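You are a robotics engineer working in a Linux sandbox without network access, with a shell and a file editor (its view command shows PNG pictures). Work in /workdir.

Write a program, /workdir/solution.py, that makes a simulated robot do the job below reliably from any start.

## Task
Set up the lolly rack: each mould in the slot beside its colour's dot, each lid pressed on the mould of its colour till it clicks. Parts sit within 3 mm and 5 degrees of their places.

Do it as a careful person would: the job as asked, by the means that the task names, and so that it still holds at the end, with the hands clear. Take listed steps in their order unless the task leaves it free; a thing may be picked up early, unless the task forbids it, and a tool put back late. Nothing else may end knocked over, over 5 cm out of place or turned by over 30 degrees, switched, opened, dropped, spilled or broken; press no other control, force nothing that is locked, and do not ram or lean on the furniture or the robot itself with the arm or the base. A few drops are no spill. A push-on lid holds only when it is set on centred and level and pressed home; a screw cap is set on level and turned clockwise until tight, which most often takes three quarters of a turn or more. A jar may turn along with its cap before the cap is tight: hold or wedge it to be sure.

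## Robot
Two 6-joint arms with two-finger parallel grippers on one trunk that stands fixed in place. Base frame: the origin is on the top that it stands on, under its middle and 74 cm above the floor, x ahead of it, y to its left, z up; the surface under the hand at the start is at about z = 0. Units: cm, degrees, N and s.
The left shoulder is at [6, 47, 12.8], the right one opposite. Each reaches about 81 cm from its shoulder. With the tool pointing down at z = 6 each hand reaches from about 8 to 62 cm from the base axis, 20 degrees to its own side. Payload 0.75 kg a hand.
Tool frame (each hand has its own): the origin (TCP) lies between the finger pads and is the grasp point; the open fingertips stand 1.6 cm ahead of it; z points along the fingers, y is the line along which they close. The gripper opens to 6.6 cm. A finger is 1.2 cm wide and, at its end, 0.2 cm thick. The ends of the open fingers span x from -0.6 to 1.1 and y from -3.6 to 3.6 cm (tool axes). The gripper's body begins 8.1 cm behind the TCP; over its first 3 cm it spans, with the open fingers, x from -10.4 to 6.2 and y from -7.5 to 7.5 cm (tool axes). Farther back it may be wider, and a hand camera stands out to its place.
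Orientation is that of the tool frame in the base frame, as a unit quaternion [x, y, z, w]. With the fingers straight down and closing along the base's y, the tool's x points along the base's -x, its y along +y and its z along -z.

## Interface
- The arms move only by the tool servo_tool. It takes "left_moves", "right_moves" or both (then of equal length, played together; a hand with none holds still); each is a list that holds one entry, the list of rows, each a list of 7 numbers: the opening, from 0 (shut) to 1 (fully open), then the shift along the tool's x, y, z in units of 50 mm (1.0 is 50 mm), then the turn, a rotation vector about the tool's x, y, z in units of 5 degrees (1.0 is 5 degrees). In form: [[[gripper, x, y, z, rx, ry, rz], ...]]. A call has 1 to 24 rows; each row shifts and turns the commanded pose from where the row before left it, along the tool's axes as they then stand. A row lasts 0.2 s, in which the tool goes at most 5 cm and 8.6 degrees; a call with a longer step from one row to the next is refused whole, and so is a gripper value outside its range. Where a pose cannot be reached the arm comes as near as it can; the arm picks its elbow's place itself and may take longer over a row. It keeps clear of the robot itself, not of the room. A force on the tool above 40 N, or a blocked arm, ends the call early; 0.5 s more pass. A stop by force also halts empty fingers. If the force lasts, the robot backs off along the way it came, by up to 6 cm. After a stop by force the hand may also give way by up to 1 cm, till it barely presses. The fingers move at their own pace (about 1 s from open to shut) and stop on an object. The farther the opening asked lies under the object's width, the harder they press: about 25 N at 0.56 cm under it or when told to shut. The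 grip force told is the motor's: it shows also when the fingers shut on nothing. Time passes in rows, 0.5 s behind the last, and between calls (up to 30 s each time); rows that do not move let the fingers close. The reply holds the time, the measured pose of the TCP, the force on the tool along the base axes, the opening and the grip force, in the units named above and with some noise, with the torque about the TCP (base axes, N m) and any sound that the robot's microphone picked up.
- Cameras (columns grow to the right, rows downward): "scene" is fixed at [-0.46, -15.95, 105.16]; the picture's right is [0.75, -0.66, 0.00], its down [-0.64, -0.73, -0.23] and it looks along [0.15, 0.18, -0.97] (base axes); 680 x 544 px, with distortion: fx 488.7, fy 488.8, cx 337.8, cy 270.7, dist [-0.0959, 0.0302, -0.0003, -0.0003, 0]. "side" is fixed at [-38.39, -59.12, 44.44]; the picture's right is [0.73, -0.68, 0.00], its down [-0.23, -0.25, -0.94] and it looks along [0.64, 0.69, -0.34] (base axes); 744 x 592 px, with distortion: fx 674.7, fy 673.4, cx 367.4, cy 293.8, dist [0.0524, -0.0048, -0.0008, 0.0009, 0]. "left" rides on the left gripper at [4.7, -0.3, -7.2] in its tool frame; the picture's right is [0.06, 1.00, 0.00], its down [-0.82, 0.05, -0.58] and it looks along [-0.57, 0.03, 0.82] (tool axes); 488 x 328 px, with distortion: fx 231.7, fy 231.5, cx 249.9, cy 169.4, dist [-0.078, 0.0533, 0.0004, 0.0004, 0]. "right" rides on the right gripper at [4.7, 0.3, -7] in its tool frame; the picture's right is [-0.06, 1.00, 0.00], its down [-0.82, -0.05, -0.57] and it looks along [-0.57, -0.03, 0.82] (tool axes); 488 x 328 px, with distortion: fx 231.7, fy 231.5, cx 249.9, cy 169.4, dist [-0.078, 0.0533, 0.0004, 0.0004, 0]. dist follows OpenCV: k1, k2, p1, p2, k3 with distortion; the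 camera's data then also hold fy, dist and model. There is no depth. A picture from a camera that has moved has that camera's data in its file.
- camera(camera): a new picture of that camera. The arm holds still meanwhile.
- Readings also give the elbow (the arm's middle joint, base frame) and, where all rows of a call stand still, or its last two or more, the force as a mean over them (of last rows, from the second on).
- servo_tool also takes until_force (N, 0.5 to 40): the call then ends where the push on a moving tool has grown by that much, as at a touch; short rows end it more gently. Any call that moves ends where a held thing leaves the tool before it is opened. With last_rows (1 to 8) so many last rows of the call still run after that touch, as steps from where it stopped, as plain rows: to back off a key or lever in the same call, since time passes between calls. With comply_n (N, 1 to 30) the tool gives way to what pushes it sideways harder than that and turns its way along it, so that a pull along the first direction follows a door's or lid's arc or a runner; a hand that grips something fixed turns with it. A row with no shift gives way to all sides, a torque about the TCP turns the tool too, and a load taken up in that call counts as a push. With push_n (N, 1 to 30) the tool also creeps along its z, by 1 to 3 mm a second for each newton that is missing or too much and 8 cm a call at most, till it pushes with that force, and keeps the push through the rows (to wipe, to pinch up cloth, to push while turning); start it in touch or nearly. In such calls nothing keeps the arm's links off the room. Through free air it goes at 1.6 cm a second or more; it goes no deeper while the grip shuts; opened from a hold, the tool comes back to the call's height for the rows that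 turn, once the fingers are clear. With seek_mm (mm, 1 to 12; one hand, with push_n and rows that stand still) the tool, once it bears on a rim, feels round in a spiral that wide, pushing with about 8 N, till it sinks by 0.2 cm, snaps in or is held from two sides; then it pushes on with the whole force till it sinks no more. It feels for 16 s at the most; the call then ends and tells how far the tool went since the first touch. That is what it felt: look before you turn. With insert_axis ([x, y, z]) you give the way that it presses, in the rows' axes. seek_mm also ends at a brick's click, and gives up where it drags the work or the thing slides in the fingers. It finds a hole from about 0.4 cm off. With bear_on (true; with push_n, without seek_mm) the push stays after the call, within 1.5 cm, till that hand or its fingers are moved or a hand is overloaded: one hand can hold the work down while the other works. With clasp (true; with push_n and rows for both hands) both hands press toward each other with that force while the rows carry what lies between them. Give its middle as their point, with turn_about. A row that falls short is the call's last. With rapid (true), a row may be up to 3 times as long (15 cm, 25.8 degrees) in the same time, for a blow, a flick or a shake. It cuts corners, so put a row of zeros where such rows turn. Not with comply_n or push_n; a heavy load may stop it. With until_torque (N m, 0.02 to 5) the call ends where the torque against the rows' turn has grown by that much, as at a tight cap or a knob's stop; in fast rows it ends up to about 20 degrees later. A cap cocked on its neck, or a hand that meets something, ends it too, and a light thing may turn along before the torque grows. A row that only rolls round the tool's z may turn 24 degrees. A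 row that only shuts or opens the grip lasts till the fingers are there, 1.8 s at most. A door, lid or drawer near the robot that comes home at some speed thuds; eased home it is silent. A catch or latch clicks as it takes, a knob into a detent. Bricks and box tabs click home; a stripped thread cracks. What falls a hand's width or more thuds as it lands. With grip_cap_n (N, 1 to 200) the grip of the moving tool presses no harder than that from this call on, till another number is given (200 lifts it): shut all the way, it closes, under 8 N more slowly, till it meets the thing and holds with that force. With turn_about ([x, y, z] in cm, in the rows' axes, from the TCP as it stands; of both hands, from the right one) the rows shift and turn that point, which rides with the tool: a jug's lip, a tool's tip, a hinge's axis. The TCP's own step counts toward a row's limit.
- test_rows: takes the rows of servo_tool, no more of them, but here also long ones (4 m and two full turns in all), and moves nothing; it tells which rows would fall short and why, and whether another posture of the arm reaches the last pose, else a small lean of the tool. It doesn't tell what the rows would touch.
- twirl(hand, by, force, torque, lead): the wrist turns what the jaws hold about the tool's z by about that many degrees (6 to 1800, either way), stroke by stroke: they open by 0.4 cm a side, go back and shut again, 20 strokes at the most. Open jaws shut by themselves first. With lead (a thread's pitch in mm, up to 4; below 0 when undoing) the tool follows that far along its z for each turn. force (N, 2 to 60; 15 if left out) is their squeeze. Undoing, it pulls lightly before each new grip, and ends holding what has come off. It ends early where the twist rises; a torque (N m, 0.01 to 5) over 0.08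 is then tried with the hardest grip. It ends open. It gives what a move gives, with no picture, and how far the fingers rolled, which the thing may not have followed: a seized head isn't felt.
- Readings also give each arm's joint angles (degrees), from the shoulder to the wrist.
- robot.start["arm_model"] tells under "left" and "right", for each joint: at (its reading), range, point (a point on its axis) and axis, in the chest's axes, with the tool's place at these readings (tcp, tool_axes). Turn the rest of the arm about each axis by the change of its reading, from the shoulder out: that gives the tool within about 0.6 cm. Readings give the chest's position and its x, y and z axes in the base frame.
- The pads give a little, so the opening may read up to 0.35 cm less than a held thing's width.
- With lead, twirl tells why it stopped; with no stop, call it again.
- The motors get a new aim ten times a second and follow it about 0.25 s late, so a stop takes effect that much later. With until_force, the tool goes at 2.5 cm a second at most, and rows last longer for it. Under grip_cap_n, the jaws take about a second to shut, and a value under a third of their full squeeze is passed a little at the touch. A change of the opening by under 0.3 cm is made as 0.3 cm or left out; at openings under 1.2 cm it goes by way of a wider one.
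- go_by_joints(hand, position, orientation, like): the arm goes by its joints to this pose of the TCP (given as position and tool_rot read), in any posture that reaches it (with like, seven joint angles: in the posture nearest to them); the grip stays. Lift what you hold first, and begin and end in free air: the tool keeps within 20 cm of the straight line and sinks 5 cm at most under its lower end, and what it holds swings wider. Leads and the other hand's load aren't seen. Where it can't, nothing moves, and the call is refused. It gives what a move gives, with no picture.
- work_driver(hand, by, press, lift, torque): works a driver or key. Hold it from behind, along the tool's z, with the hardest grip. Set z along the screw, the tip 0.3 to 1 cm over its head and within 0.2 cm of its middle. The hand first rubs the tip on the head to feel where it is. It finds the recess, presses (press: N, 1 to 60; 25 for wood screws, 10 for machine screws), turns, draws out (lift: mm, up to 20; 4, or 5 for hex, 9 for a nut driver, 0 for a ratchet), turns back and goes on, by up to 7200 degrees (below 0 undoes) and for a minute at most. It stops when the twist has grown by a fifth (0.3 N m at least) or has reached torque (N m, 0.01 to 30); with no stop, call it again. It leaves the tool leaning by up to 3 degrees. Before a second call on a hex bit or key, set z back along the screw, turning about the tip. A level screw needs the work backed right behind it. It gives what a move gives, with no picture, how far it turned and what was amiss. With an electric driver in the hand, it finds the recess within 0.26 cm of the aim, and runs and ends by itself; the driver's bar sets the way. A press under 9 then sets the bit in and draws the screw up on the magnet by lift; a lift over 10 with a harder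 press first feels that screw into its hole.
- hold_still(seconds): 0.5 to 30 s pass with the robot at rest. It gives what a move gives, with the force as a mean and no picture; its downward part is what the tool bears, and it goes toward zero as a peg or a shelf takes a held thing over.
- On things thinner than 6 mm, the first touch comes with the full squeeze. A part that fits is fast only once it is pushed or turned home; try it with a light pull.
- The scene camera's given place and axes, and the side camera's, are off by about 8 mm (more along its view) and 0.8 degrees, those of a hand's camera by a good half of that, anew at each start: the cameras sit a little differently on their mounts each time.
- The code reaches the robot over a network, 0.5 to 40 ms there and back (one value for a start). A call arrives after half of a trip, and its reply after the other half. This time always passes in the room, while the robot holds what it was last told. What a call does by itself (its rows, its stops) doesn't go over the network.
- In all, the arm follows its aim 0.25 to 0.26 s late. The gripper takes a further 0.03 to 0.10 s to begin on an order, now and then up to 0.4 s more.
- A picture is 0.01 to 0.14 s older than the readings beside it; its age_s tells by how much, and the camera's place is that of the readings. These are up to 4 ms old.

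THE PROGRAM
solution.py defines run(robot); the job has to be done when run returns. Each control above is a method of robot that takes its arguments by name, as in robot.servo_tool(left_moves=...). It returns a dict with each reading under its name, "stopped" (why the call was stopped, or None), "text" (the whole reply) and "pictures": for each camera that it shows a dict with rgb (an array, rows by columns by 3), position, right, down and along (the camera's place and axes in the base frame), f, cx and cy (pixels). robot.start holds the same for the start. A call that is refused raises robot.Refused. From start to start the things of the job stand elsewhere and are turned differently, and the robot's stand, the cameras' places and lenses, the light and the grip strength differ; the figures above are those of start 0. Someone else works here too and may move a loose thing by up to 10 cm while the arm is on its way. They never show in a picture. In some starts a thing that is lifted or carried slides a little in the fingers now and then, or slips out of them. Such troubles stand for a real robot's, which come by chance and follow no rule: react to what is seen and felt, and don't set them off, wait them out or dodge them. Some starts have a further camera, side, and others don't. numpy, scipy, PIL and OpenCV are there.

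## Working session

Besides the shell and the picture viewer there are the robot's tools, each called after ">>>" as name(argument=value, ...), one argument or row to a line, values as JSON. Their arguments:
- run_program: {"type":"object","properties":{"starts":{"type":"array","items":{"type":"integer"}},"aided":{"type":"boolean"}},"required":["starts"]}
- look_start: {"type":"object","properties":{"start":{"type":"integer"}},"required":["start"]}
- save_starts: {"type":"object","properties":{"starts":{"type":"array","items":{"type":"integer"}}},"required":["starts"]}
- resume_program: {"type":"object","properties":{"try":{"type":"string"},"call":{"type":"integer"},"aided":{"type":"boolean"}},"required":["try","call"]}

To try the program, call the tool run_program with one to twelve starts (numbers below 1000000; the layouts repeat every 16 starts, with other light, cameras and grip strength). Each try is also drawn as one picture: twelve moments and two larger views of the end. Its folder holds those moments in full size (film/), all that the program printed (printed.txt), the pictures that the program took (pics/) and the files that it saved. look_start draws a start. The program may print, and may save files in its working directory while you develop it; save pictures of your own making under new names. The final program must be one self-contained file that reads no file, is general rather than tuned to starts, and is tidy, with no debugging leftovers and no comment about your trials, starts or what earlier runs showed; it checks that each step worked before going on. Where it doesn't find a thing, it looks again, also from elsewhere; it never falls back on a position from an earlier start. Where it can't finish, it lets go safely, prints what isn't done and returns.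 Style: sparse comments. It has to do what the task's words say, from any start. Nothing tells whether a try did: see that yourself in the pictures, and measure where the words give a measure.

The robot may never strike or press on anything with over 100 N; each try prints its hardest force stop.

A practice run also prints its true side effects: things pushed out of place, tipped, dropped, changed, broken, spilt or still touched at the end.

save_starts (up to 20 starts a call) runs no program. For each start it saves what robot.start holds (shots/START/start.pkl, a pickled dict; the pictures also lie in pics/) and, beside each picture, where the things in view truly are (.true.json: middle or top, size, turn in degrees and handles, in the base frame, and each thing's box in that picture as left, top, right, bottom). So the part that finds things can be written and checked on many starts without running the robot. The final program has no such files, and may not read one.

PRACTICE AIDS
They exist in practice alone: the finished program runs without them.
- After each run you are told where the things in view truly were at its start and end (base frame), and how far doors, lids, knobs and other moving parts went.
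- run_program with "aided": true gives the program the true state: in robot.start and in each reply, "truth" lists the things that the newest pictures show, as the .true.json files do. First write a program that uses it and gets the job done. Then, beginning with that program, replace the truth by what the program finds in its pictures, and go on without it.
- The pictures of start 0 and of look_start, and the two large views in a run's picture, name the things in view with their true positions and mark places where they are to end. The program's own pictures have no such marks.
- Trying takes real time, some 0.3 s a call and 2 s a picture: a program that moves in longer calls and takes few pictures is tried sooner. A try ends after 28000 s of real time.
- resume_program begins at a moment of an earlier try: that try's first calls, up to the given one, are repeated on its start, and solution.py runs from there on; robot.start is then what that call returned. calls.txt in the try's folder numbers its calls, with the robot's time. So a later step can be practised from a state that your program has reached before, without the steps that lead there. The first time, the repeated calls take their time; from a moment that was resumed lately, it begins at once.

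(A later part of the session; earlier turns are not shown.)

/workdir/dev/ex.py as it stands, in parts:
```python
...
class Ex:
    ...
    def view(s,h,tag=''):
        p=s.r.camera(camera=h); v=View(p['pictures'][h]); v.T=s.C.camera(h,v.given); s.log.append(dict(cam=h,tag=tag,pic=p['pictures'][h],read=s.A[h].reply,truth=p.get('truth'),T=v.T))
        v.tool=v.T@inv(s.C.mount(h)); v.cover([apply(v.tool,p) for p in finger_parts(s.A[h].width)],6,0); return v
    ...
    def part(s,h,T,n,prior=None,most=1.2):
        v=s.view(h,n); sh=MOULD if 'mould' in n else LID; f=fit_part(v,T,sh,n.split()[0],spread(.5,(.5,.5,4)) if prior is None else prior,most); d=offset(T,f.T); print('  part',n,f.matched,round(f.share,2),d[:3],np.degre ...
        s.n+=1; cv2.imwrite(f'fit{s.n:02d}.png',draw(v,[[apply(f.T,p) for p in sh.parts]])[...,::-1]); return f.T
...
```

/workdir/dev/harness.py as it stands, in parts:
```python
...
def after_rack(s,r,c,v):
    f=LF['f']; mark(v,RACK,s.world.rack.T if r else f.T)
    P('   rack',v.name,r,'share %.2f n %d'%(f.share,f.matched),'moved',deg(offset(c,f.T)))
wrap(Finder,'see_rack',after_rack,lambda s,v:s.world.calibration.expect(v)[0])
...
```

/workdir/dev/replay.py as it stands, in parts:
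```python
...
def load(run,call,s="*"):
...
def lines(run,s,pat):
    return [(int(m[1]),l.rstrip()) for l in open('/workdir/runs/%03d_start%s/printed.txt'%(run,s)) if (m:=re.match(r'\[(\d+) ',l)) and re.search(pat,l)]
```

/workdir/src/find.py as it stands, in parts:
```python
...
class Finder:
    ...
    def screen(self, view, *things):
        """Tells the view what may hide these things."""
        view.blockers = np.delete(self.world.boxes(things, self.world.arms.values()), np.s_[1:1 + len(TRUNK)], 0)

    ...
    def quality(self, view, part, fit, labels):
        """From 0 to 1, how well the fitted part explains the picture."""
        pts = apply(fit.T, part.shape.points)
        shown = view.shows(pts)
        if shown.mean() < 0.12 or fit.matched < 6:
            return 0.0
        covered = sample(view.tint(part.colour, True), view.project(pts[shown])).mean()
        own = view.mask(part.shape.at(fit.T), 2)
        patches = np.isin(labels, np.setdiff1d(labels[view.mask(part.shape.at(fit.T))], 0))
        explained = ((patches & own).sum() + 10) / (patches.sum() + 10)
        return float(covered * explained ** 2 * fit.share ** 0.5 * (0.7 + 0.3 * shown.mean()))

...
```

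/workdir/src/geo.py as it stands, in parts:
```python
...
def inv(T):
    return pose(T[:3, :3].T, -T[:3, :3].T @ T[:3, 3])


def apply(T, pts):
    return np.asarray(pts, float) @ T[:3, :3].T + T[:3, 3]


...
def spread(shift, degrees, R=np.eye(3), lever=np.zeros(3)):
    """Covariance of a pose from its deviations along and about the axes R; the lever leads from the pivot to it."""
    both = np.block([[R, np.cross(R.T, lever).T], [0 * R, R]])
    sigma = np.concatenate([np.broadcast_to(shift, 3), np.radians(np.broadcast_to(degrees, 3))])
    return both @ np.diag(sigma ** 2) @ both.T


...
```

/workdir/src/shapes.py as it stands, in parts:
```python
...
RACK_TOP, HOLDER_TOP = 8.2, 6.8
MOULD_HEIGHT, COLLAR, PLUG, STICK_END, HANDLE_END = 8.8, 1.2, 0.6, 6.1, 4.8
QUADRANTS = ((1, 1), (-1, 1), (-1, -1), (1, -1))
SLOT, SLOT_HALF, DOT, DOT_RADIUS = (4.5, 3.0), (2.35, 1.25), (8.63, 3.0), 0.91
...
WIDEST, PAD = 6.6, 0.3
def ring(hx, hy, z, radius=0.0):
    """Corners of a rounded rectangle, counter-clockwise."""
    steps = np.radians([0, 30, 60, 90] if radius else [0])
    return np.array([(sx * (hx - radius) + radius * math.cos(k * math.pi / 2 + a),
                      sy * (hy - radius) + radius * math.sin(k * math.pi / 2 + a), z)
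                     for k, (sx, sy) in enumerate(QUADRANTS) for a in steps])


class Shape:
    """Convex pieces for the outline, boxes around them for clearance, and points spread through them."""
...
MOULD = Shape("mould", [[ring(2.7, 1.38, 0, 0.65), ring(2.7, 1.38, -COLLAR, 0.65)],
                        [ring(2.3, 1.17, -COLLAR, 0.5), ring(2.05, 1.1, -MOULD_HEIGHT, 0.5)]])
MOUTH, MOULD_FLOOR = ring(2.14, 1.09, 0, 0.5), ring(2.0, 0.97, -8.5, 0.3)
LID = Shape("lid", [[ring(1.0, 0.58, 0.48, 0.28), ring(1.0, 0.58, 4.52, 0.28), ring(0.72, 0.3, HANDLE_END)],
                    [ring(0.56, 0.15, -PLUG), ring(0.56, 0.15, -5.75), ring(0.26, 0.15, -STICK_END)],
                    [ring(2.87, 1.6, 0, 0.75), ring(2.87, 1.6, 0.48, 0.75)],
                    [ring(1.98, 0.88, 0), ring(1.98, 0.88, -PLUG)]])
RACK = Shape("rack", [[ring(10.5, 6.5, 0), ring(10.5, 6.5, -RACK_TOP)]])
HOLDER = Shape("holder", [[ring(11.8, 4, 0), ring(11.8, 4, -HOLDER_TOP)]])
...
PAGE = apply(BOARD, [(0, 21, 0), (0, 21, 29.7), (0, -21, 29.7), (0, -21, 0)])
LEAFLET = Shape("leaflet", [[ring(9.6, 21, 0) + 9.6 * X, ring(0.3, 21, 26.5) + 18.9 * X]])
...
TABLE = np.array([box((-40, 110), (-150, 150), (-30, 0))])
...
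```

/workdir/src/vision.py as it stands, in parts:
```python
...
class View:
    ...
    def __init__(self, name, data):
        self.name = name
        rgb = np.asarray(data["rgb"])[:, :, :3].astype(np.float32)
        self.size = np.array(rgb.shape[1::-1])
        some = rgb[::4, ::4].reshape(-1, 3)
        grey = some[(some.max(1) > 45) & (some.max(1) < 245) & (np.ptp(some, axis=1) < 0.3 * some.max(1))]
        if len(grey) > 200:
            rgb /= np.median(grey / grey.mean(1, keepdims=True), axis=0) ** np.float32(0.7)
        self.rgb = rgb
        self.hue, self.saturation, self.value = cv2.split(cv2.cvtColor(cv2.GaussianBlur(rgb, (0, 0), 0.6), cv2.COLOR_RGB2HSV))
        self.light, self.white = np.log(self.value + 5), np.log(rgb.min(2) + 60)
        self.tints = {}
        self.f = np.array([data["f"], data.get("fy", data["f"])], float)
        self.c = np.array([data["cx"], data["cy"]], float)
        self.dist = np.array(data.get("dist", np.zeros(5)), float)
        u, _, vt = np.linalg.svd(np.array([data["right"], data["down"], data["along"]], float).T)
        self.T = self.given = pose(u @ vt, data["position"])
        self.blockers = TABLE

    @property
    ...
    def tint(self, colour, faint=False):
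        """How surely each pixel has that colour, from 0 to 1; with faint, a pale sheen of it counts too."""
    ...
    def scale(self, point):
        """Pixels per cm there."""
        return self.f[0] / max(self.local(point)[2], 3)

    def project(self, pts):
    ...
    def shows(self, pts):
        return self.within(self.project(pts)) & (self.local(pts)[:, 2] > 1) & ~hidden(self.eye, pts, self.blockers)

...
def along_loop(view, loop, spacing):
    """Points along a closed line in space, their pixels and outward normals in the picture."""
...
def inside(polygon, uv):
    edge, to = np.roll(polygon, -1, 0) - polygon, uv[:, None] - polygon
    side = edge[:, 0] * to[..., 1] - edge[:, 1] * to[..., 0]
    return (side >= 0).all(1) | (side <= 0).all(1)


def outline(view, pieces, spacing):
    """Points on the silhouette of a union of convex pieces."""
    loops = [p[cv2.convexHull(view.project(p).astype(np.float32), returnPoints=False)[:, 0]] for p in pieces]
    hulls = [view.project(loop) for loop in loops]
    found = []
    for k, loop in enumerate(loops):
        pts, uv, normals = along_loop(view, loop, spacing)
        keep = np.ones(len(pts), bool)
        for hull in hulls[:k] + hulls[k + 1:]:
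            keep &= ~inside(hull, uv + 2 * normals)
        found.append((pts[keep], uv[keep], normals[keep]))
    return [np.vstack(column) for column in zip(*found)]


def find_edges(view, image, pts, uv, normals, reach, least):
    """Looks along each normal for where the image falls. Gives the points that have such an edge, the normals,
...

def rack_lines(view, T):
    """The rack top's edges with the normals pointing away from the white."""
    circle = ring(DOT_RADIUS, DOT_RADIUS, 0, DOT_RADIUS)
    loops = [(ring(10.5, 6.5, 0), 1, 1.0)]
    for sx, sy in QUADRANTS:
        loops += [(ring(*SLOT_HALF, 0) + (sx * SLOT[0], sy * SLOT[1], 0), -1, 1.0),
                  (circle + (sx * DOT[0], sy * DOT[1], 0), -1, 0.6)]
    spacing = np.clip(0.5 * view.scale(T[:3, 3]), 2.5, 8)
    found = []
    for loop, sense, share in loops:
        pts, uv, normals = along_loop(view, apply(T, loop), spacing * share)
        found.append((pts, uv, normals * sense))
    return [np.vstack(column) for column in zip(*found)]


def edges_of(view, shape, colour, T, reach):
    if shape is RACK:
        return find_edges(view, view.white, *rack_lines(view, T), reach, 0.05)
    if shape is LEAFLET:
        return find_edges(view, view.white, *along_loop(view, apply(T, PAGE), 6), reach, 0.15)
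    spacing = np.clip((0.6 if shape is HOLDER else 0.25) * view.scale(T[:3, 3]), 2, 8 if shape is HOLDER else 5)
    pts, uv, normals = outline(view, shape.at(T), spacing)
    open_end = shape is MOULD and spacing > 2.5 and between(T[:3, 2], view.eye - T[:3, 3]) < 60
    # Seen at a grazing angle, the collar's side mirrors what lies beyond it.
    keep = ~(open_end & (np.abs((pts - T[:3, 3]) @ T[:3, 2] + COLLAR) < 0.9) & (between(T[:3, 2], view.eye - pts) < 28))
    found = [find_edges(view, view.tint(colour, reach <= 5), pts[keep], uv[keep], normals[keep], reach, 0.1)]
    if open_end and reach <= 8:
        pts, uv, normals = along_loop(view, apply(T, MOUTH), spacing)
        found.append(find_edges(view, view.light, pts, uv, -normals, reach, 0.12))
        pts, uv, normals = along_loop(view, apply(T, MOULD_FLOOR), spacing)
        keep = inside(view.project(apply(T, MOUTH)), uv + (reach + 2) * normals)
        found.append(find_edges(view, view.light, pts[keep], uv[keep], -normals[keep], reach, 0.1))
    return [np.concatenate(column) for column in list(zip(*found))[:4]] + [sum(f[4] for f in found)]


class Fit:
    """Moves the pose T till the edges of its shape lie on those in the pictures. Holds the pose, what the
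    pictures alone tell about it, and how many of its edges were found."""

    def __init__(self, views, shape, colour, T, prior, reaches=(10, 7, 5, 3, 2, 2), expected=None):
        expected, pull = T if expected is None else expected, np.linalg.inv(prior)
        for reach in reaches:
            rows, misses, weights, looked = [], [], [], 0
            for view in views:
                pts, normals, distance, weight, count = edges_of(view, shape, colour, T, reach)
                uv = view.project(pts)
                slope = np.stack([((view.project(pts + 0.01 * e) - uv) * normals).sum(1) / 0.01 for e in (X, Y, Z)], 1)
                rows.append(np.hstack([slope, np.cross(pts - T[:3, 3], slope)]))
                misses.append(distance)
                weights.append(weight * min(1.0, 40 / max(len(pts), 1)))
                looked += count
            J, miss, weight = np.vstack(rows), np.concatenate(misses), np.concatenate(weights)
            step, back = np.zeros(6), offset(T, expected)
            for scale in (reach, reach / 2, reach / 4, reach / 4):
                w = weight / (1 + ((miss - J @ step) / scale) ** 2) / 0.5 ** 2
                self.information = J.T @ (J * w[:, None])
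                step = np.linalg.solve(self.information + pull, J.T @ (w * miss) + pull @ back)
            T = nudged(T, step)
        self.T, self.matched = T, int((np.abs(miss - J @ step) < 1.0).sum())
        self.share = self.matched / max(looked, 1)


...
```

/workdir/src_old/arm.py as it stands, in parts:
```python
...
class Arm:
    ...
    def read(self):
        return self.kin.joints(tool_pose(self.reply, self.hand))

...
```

View /workdir/dev/a.png

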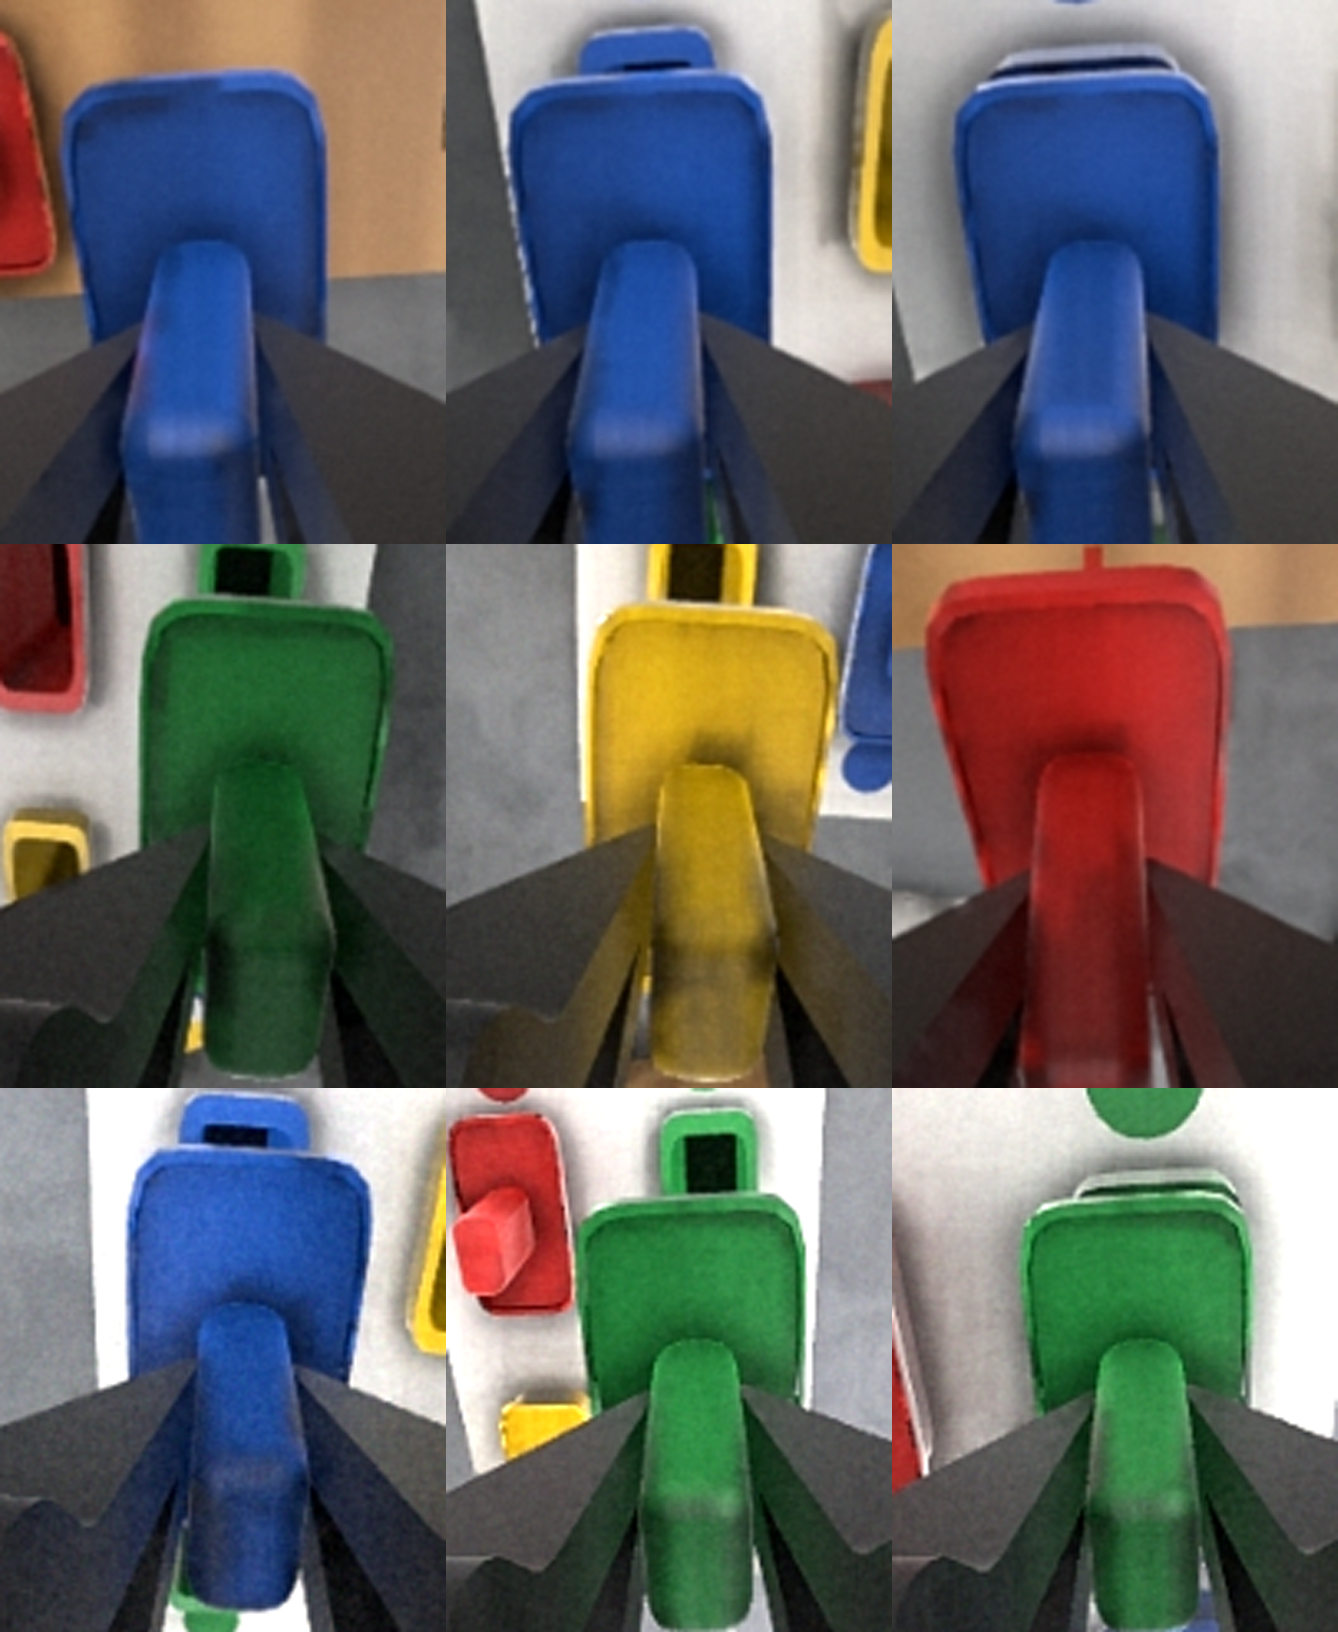

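```bash
cd /workdir/src; python3 - <<'E'
def sub(f,a,b,n=1):
    s=open(f).read(); assert s.count(a)>=1,(f,a); assert n==0 or s.count(a)==n,(f,a,s.count(a)); open(f,'w').write(s.replace(a,b))
def between(f,a,b,new):
    s=open(f).read(); i=s.index(a); j=s.index(b,i); open(f,'w').write(s[:i]+new+s[j:])
sub('shapes.py','''RACK = Shape("rack"''','''RIM = ring(2.68, 1.42, 0.48, 0.6)
RACK = Shape("rack"''')
sub('shapes.py','ring(1.0, 0.58, 0.48, 0.28), ring(1.0, 0.58, 4.52','ring(1.0, 0.58, 0.25, 0.28), ring(1.0, 0.58, 4.52')
sub('vision.py','''        self.blockers = TABLE
''','''        self.blockers, self.glare = TABLE, False
''')
between('vision.py','def rack_lines(','class Fit:','''def rack_lines(view, T):
    """The rack top's edges with the normals pointing away from the white."""
    spacing = np.clip(0.5 * view.scale(T[:3, 3]), 2.5, 8)
    pts, uv, normals = along_loop(view, apply(T, ring(10.5, 6.5, 0)), spacing)
    side = ((view.project(pts - RACK_TOP * T[:3, 2]) - uv) * normals).sum(1)
    keep = (side < 0) | (side > 12)  # a side wall seen as a thin strip blurs the edge
    found = [(pts[keep], uv[keep], normals[keep])]
    for sx, sy in QUADRANTS:
        for loop, (x, y), share in ((ring(*SLOT_HALF, 0), SLOT, 1.0), (ring(DOT_RADIUS, DOT_RADIUS, 0, DOT_RADIUS), DOT, 0.5)):
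            pts, uv, normals = along_loop(view, apply(T, loop + (sx * x, sy * y, 0)), spacing * share)
            found.append((pts, uv, -normals))
    return [np.vstack(column) for column in zip(*found)]


def creases(view, shape, T, spacing, reach):
    """The lines within a part seen from above, with the normals pointing to their dark side."""
    pts, uv, normals = along_loop(view, apply(T, MOUTH if shape is MOULD else RIM), spacing)
    if shape is MOULD:
        inner, at, way = along_loop(view, apply(T, MOULD_FLOOR), spacing)
        keep, also, way = slice(None), inside(view.project(apply(T, MOUTH)), at + (reach + 2) * way), -way
    else:
        handle = hull_of(view, shape.at(T)[0])
        inner, at, way = along_loop(view, handle, spacing / 1.5)
        keep = ~inside(view.project(handle), uv)
        also = inside(view.project(apply(T, RIM)), at + (reach + 2) * way) & ((inner - T[:3, 3]) @ T[:3, 2] < 1.2)
    return [np.vstack([a[keep], b[also]]) for a, b in ((pts, inner), (uv, at), (-normals, way))]


def edges_of(view, shape, colour, T, reach):
    if shape is RACK:
        return find_edges(view, view.white, *rack_lines(view, T), reach, 0.05)
    if shape is LEAFLET:
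        return find_edges(view, view.white, *along_loop(view, apply(T, PAGE), 6), reach, 0.15)
    spacing = np.clip((0.6 if shape is HOLDER else 0.25) * view.scale(T[:3, 3]), 2, 8 if shape is HOLDER else 5)
    pts, uv, normals = outline(view, shape.at(T), spacing)
    if shape is HOLDER or spacing < 2.5 or between(T[:3, 2], view.eye - T[:3, 3]) > 60:
        return find_edges(view, view.tint(colour, reach <= 5), pts, uv, normals, reach, 0.1)
    # Sides seen at a grazing angle mirror what lies beyond them.
    height = (pts - T[:3, 3]) @ T[:3, 2] - (0 if shape is MOULD else 0.48)
    keep = (height > -0.05) | (between(T[:3, 2], view.eye - pts) > 28) | ((height < -2) & (not view.glare))
    found = [find_edges(view, view.tint(colour, reach <= 5), pts[keep], uv[keep], normals[keep], reach, 0.1)]
    if reach <= 8:
        found.append(find_edges(view, view.light, *creases(view, shape, T, spacing, reach), reach, 0.1 if shape is MOULD else 0.06))
    return [np.concatenate(column) for column in list(zip(*found))[:4]] + [sum(f[4] for f in found)]


''')
sub('vision.py','''def outline(view, pieces, spacing):''','''def hull_of(view, piece):
    return piece[cv2.convexHull(view.project(piece).astype(np.float32), returnPoints=False)[:, 0]]


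def outline(view, pieces, spacing):''')
sub('vision.py','loops = [p[cv2.convexHull(view.project(p).astype(np.float32), returnPoints=False)[:, 0]] for p in pieces]','loops = [hull_of(view, p) for p in pieces]')
sub('find.py','''        shown = view.shows(pts)
        if shown.mean() < 0.12''','''        shown = view.shows(pts) & ((part.shape.points[:, 2] > -COLLAR) | (not view.glare))
        if shown.mean() < 0.12''')
E
cd ../dev; cat > ih9.py <<'E'
from replay import *
import vision,shapes
def deg(d): return np.r_[d[:3],np.degrees(d[3:])]
held=[]
for s,cs in ((3,(262,264,268,274,282,290,300,394,395,399,403,446,450,507)),(0,(275,279,287,349,351,412,413,418,461,579,583,590))):
    ks=[k for k,l in lines(14,s,'held .* lid.* H')]
    for c in sorted({min(ks,key=lambda k:abs(k-c)) for c in cs}):
        J,W,v=load(14,c,s); a=W.arms[v.name]; p=a.part; J.finder.screen(v,p); held.append((s,c,v,p.colour,a.T,a.grip))
def go(par,show=False):
    gx,gy,gr,hz,hx,hy,px,py,pr=par
    LID.pieces[0]=np.vstack([ring(hx, hy, hz, 0.28), ring(hx, hy, 4.52, 0.28), ring(hx-.28, hy-.28, HANDLE_END)])
    LID.pieces[2]=np.vstack([ring(px,py,0,pr),ring(px,py,.48,pr)])
    vision.RIM=ring(gx,gy,.48,gr); tot=0
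    for s,c,v,col,tool,g0 in held:
        pad=apply(tool,PAD*X+0.5*Z); T0=tool@g0
        f=Fit([v],LID,col,T0,spread((0.3,0.15,0.3),(1.2,4,1.2),tool[:3,:3],T0[:3,3]-pad),(6,4,3,2,2))
        pts,n,d,w,cnt=edges_of(v,LID,col,f.T,3)
        tot+=(w*np.exp(-d**2/1.0)).sum()/cnt
        g=inv(tool)@f.T
        if show: print(s,c,col,'share %.2f'%f.share,g[:3,3],'pitch %.1f roll %.1f'%tuple(np.degrees(g[:2,2])))
    return tot/len(held)
par=np.array([2.68,1.42,.6,.25,1.0,.58,2.87,1.6,.75]); best=go(par,True)
for st in (0.04,0.02,0.02):
      for i in (0,1,2,3,5,7,8):
        for sg in (1,-1):
            while True:
                p2=par.copy(); p2[i]+=sg*st*(2 if i in(2,3,8) else 1); b=go(p2)
                if b>best+3e-4: best,par=b,p2
                else: break
      print(st,par,best,flush=True)
go(par,True)
E
time python3 ih9.py
```

```text
3 262 blue share 0.60 [0.57 0.09 3.06] pitch -0.4 roll -0.3
3 264 blue share 0.58 [0.58 0.07 3.06] pitch -1.0 roll 0.1
3 268 blue share 0.56 [0.61 0.09 3.21] pitch -3.0 roll -0.3
3 274 blue share 0.56 [0.61 0.1  3.15] pitch -1.6 roll -0.1
3 282 blue share 0.58 [0.63 0.1  3.18] pitch -2.7 roll -0.2
3 290 blue share 0.53 [0.63 0.1  3.18] pitch -2.8 roll -0.1
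3 300 blue share 0.56 [0.63 0.11 3.19] pitch -2.9 roll -0.2
3 396 green share 0.59 [ 0.41 -0.    3.17] pitch -1.3 roll -0.1
3 399 green share 0.60 [ 0.39 -0.01  3.1 ] pitch 0.2 roll 0.2
3 401 green share 0.61 [ 0.4  -0.02  3.17] pitch -0.9 roll 0.6
3 447 yellow share 0.54 [0.34 0.01 3.3 ] pitch -2.3 roll -0.3
3 450 yellow share 0.55 [ 0.35 -0.06  3.04] pitch 0.3 roll 0.6
3 507 red share 0.55 [1.41 0.13 2.71] pitch -18.6 roll -0.1
0 276 blue share 0.62 [ 0.32 -0.03  2.9 ] pitch -2.4 roll 0.2
0 279 blue share 0.54 [ 0.35 -0.05  3.17] pitch -0.9 roll 0.3
0 283 blue share 0.50 [ 0.35 -0.04  3.24] pitch -1.8 roll 0.4
0 350 green share 0.59 [ 0.74 -0.02  2.9 ] pitch -9.0 roll -0.3
0 414 yellow share 0.60 [ 0.37 -0.02  2.89] pitch 0.7 roll -0.3
0 418 yellow share 0.60 [ 0.4  -0.01  2.97] pitch -1.0 roll -0.3
0 461 red share 0.58 [0.99 0.01 2.95] pitch -16.3 roll 0.2
0 580 green share 0.62 [0.19 0.05 2.84] pitch 0.9 roll -1.1
0 583 green share 0.57 [0.17 0.04 2.92] pitch 0.5 roll -0.6
0 590 green share 0.60 [0.17 0.03 3.03] pitch -0.7 roll -0.4
0.04 [2.84 1.58 0.68 0.33 1.   0.58 2.87 1.6  0.59] 0.7504231577451574
0.02 [2.82 1.58 0.68 0.37 1.   0.58 2.87 1.6  0.59] 0.7545910466161966
0.02 [2.82 1.58 0.68 0.37 1.   0.58 2.87 1.6  0.59] 0.7545910466161966
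3 262 blue share 0.86 [0.38 0.08 3.06] pitch 2.5 roll -0.3
3 264 blue share 0.87 [0.4  0.09 3.09] pitch 1.4 roll -0.2
3 268 blue share 0.90 [0.41 0.09 3.15] pitch 0.9 roll -0.3
3 274 blue share 0.93 [0.41 0.09 3.13] pitch 1.8 roll -0.1
3 282 blue share 0.95 [0.42 0.1  3.13] pitch 1.3 roll -0.2
3 290 blue share 0.92 [0.42 0.1  3.14] pitch 1.1 roll 0.0
3 300 blue share 0.92 [0.42 0.1  3.13] pitch 1.4 roll -0.1
3 396 green share 0.92 [ 0.22 -0.01  3.14] pitch 1.9 roll -0.0
3 399 green share 0.88 [ 0.21 -0.02  3.18] pitch 1.9 roll 0.5
3 401 green share 0.80 [ 0.41 -0.02  3.22] pitch -1.6 roll 0.6
3 447 yellow share 0.81 [0.15 0.04 3.36] pitch -0.1 roll -0.5
3 450 yellow share 0.88 [ 0.17 -0.    3.33] pitch -0.9 roll 0.4
3 507 red share 0.83 [1.2  0.11 2.82] pitch -16.4 roll -0.0
0 276 blue share 0.86 [ 0.12 -0.04  2.85] pitch 1.5 roll 0.3
0 279 blue share 0.92 [ 0.19 -0.03  3.17] pitch 1.5 roll -0.2
0 283 blue share 0.82 [ 0.16 -0.04  3.29] pitch 0.4 roll 0.3
0 350 green share 0.87 [ 0.51 -0.01  2.9 ] pitch -5.2 roll -0.5
0 414 yellow share 0.90 [ 0.2  -0.02  2.92] pitch 2.9 roll -0.2
0 418 yellow share 0.88 [ 0.2  -0.02  2.98] pitch 2.1 roll -0.1
0 461 red share 0.83 [0.71 0.01 2.98] pitch -11.6 roll 0.2
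0 580 green share 0.88 [0.   0.04 3.02] pitch 1.1 roll -0.9
0 583 green share 0.95 [-0.01  0.04  2.94] pitch 2.8 roll -0.6
0 590 green share 0.96 [-0.02  0.02  3.05] pitch 1.9 roll -0.3
real	0m33.707s
user	0m32.967s
sys	0m0.199s
```

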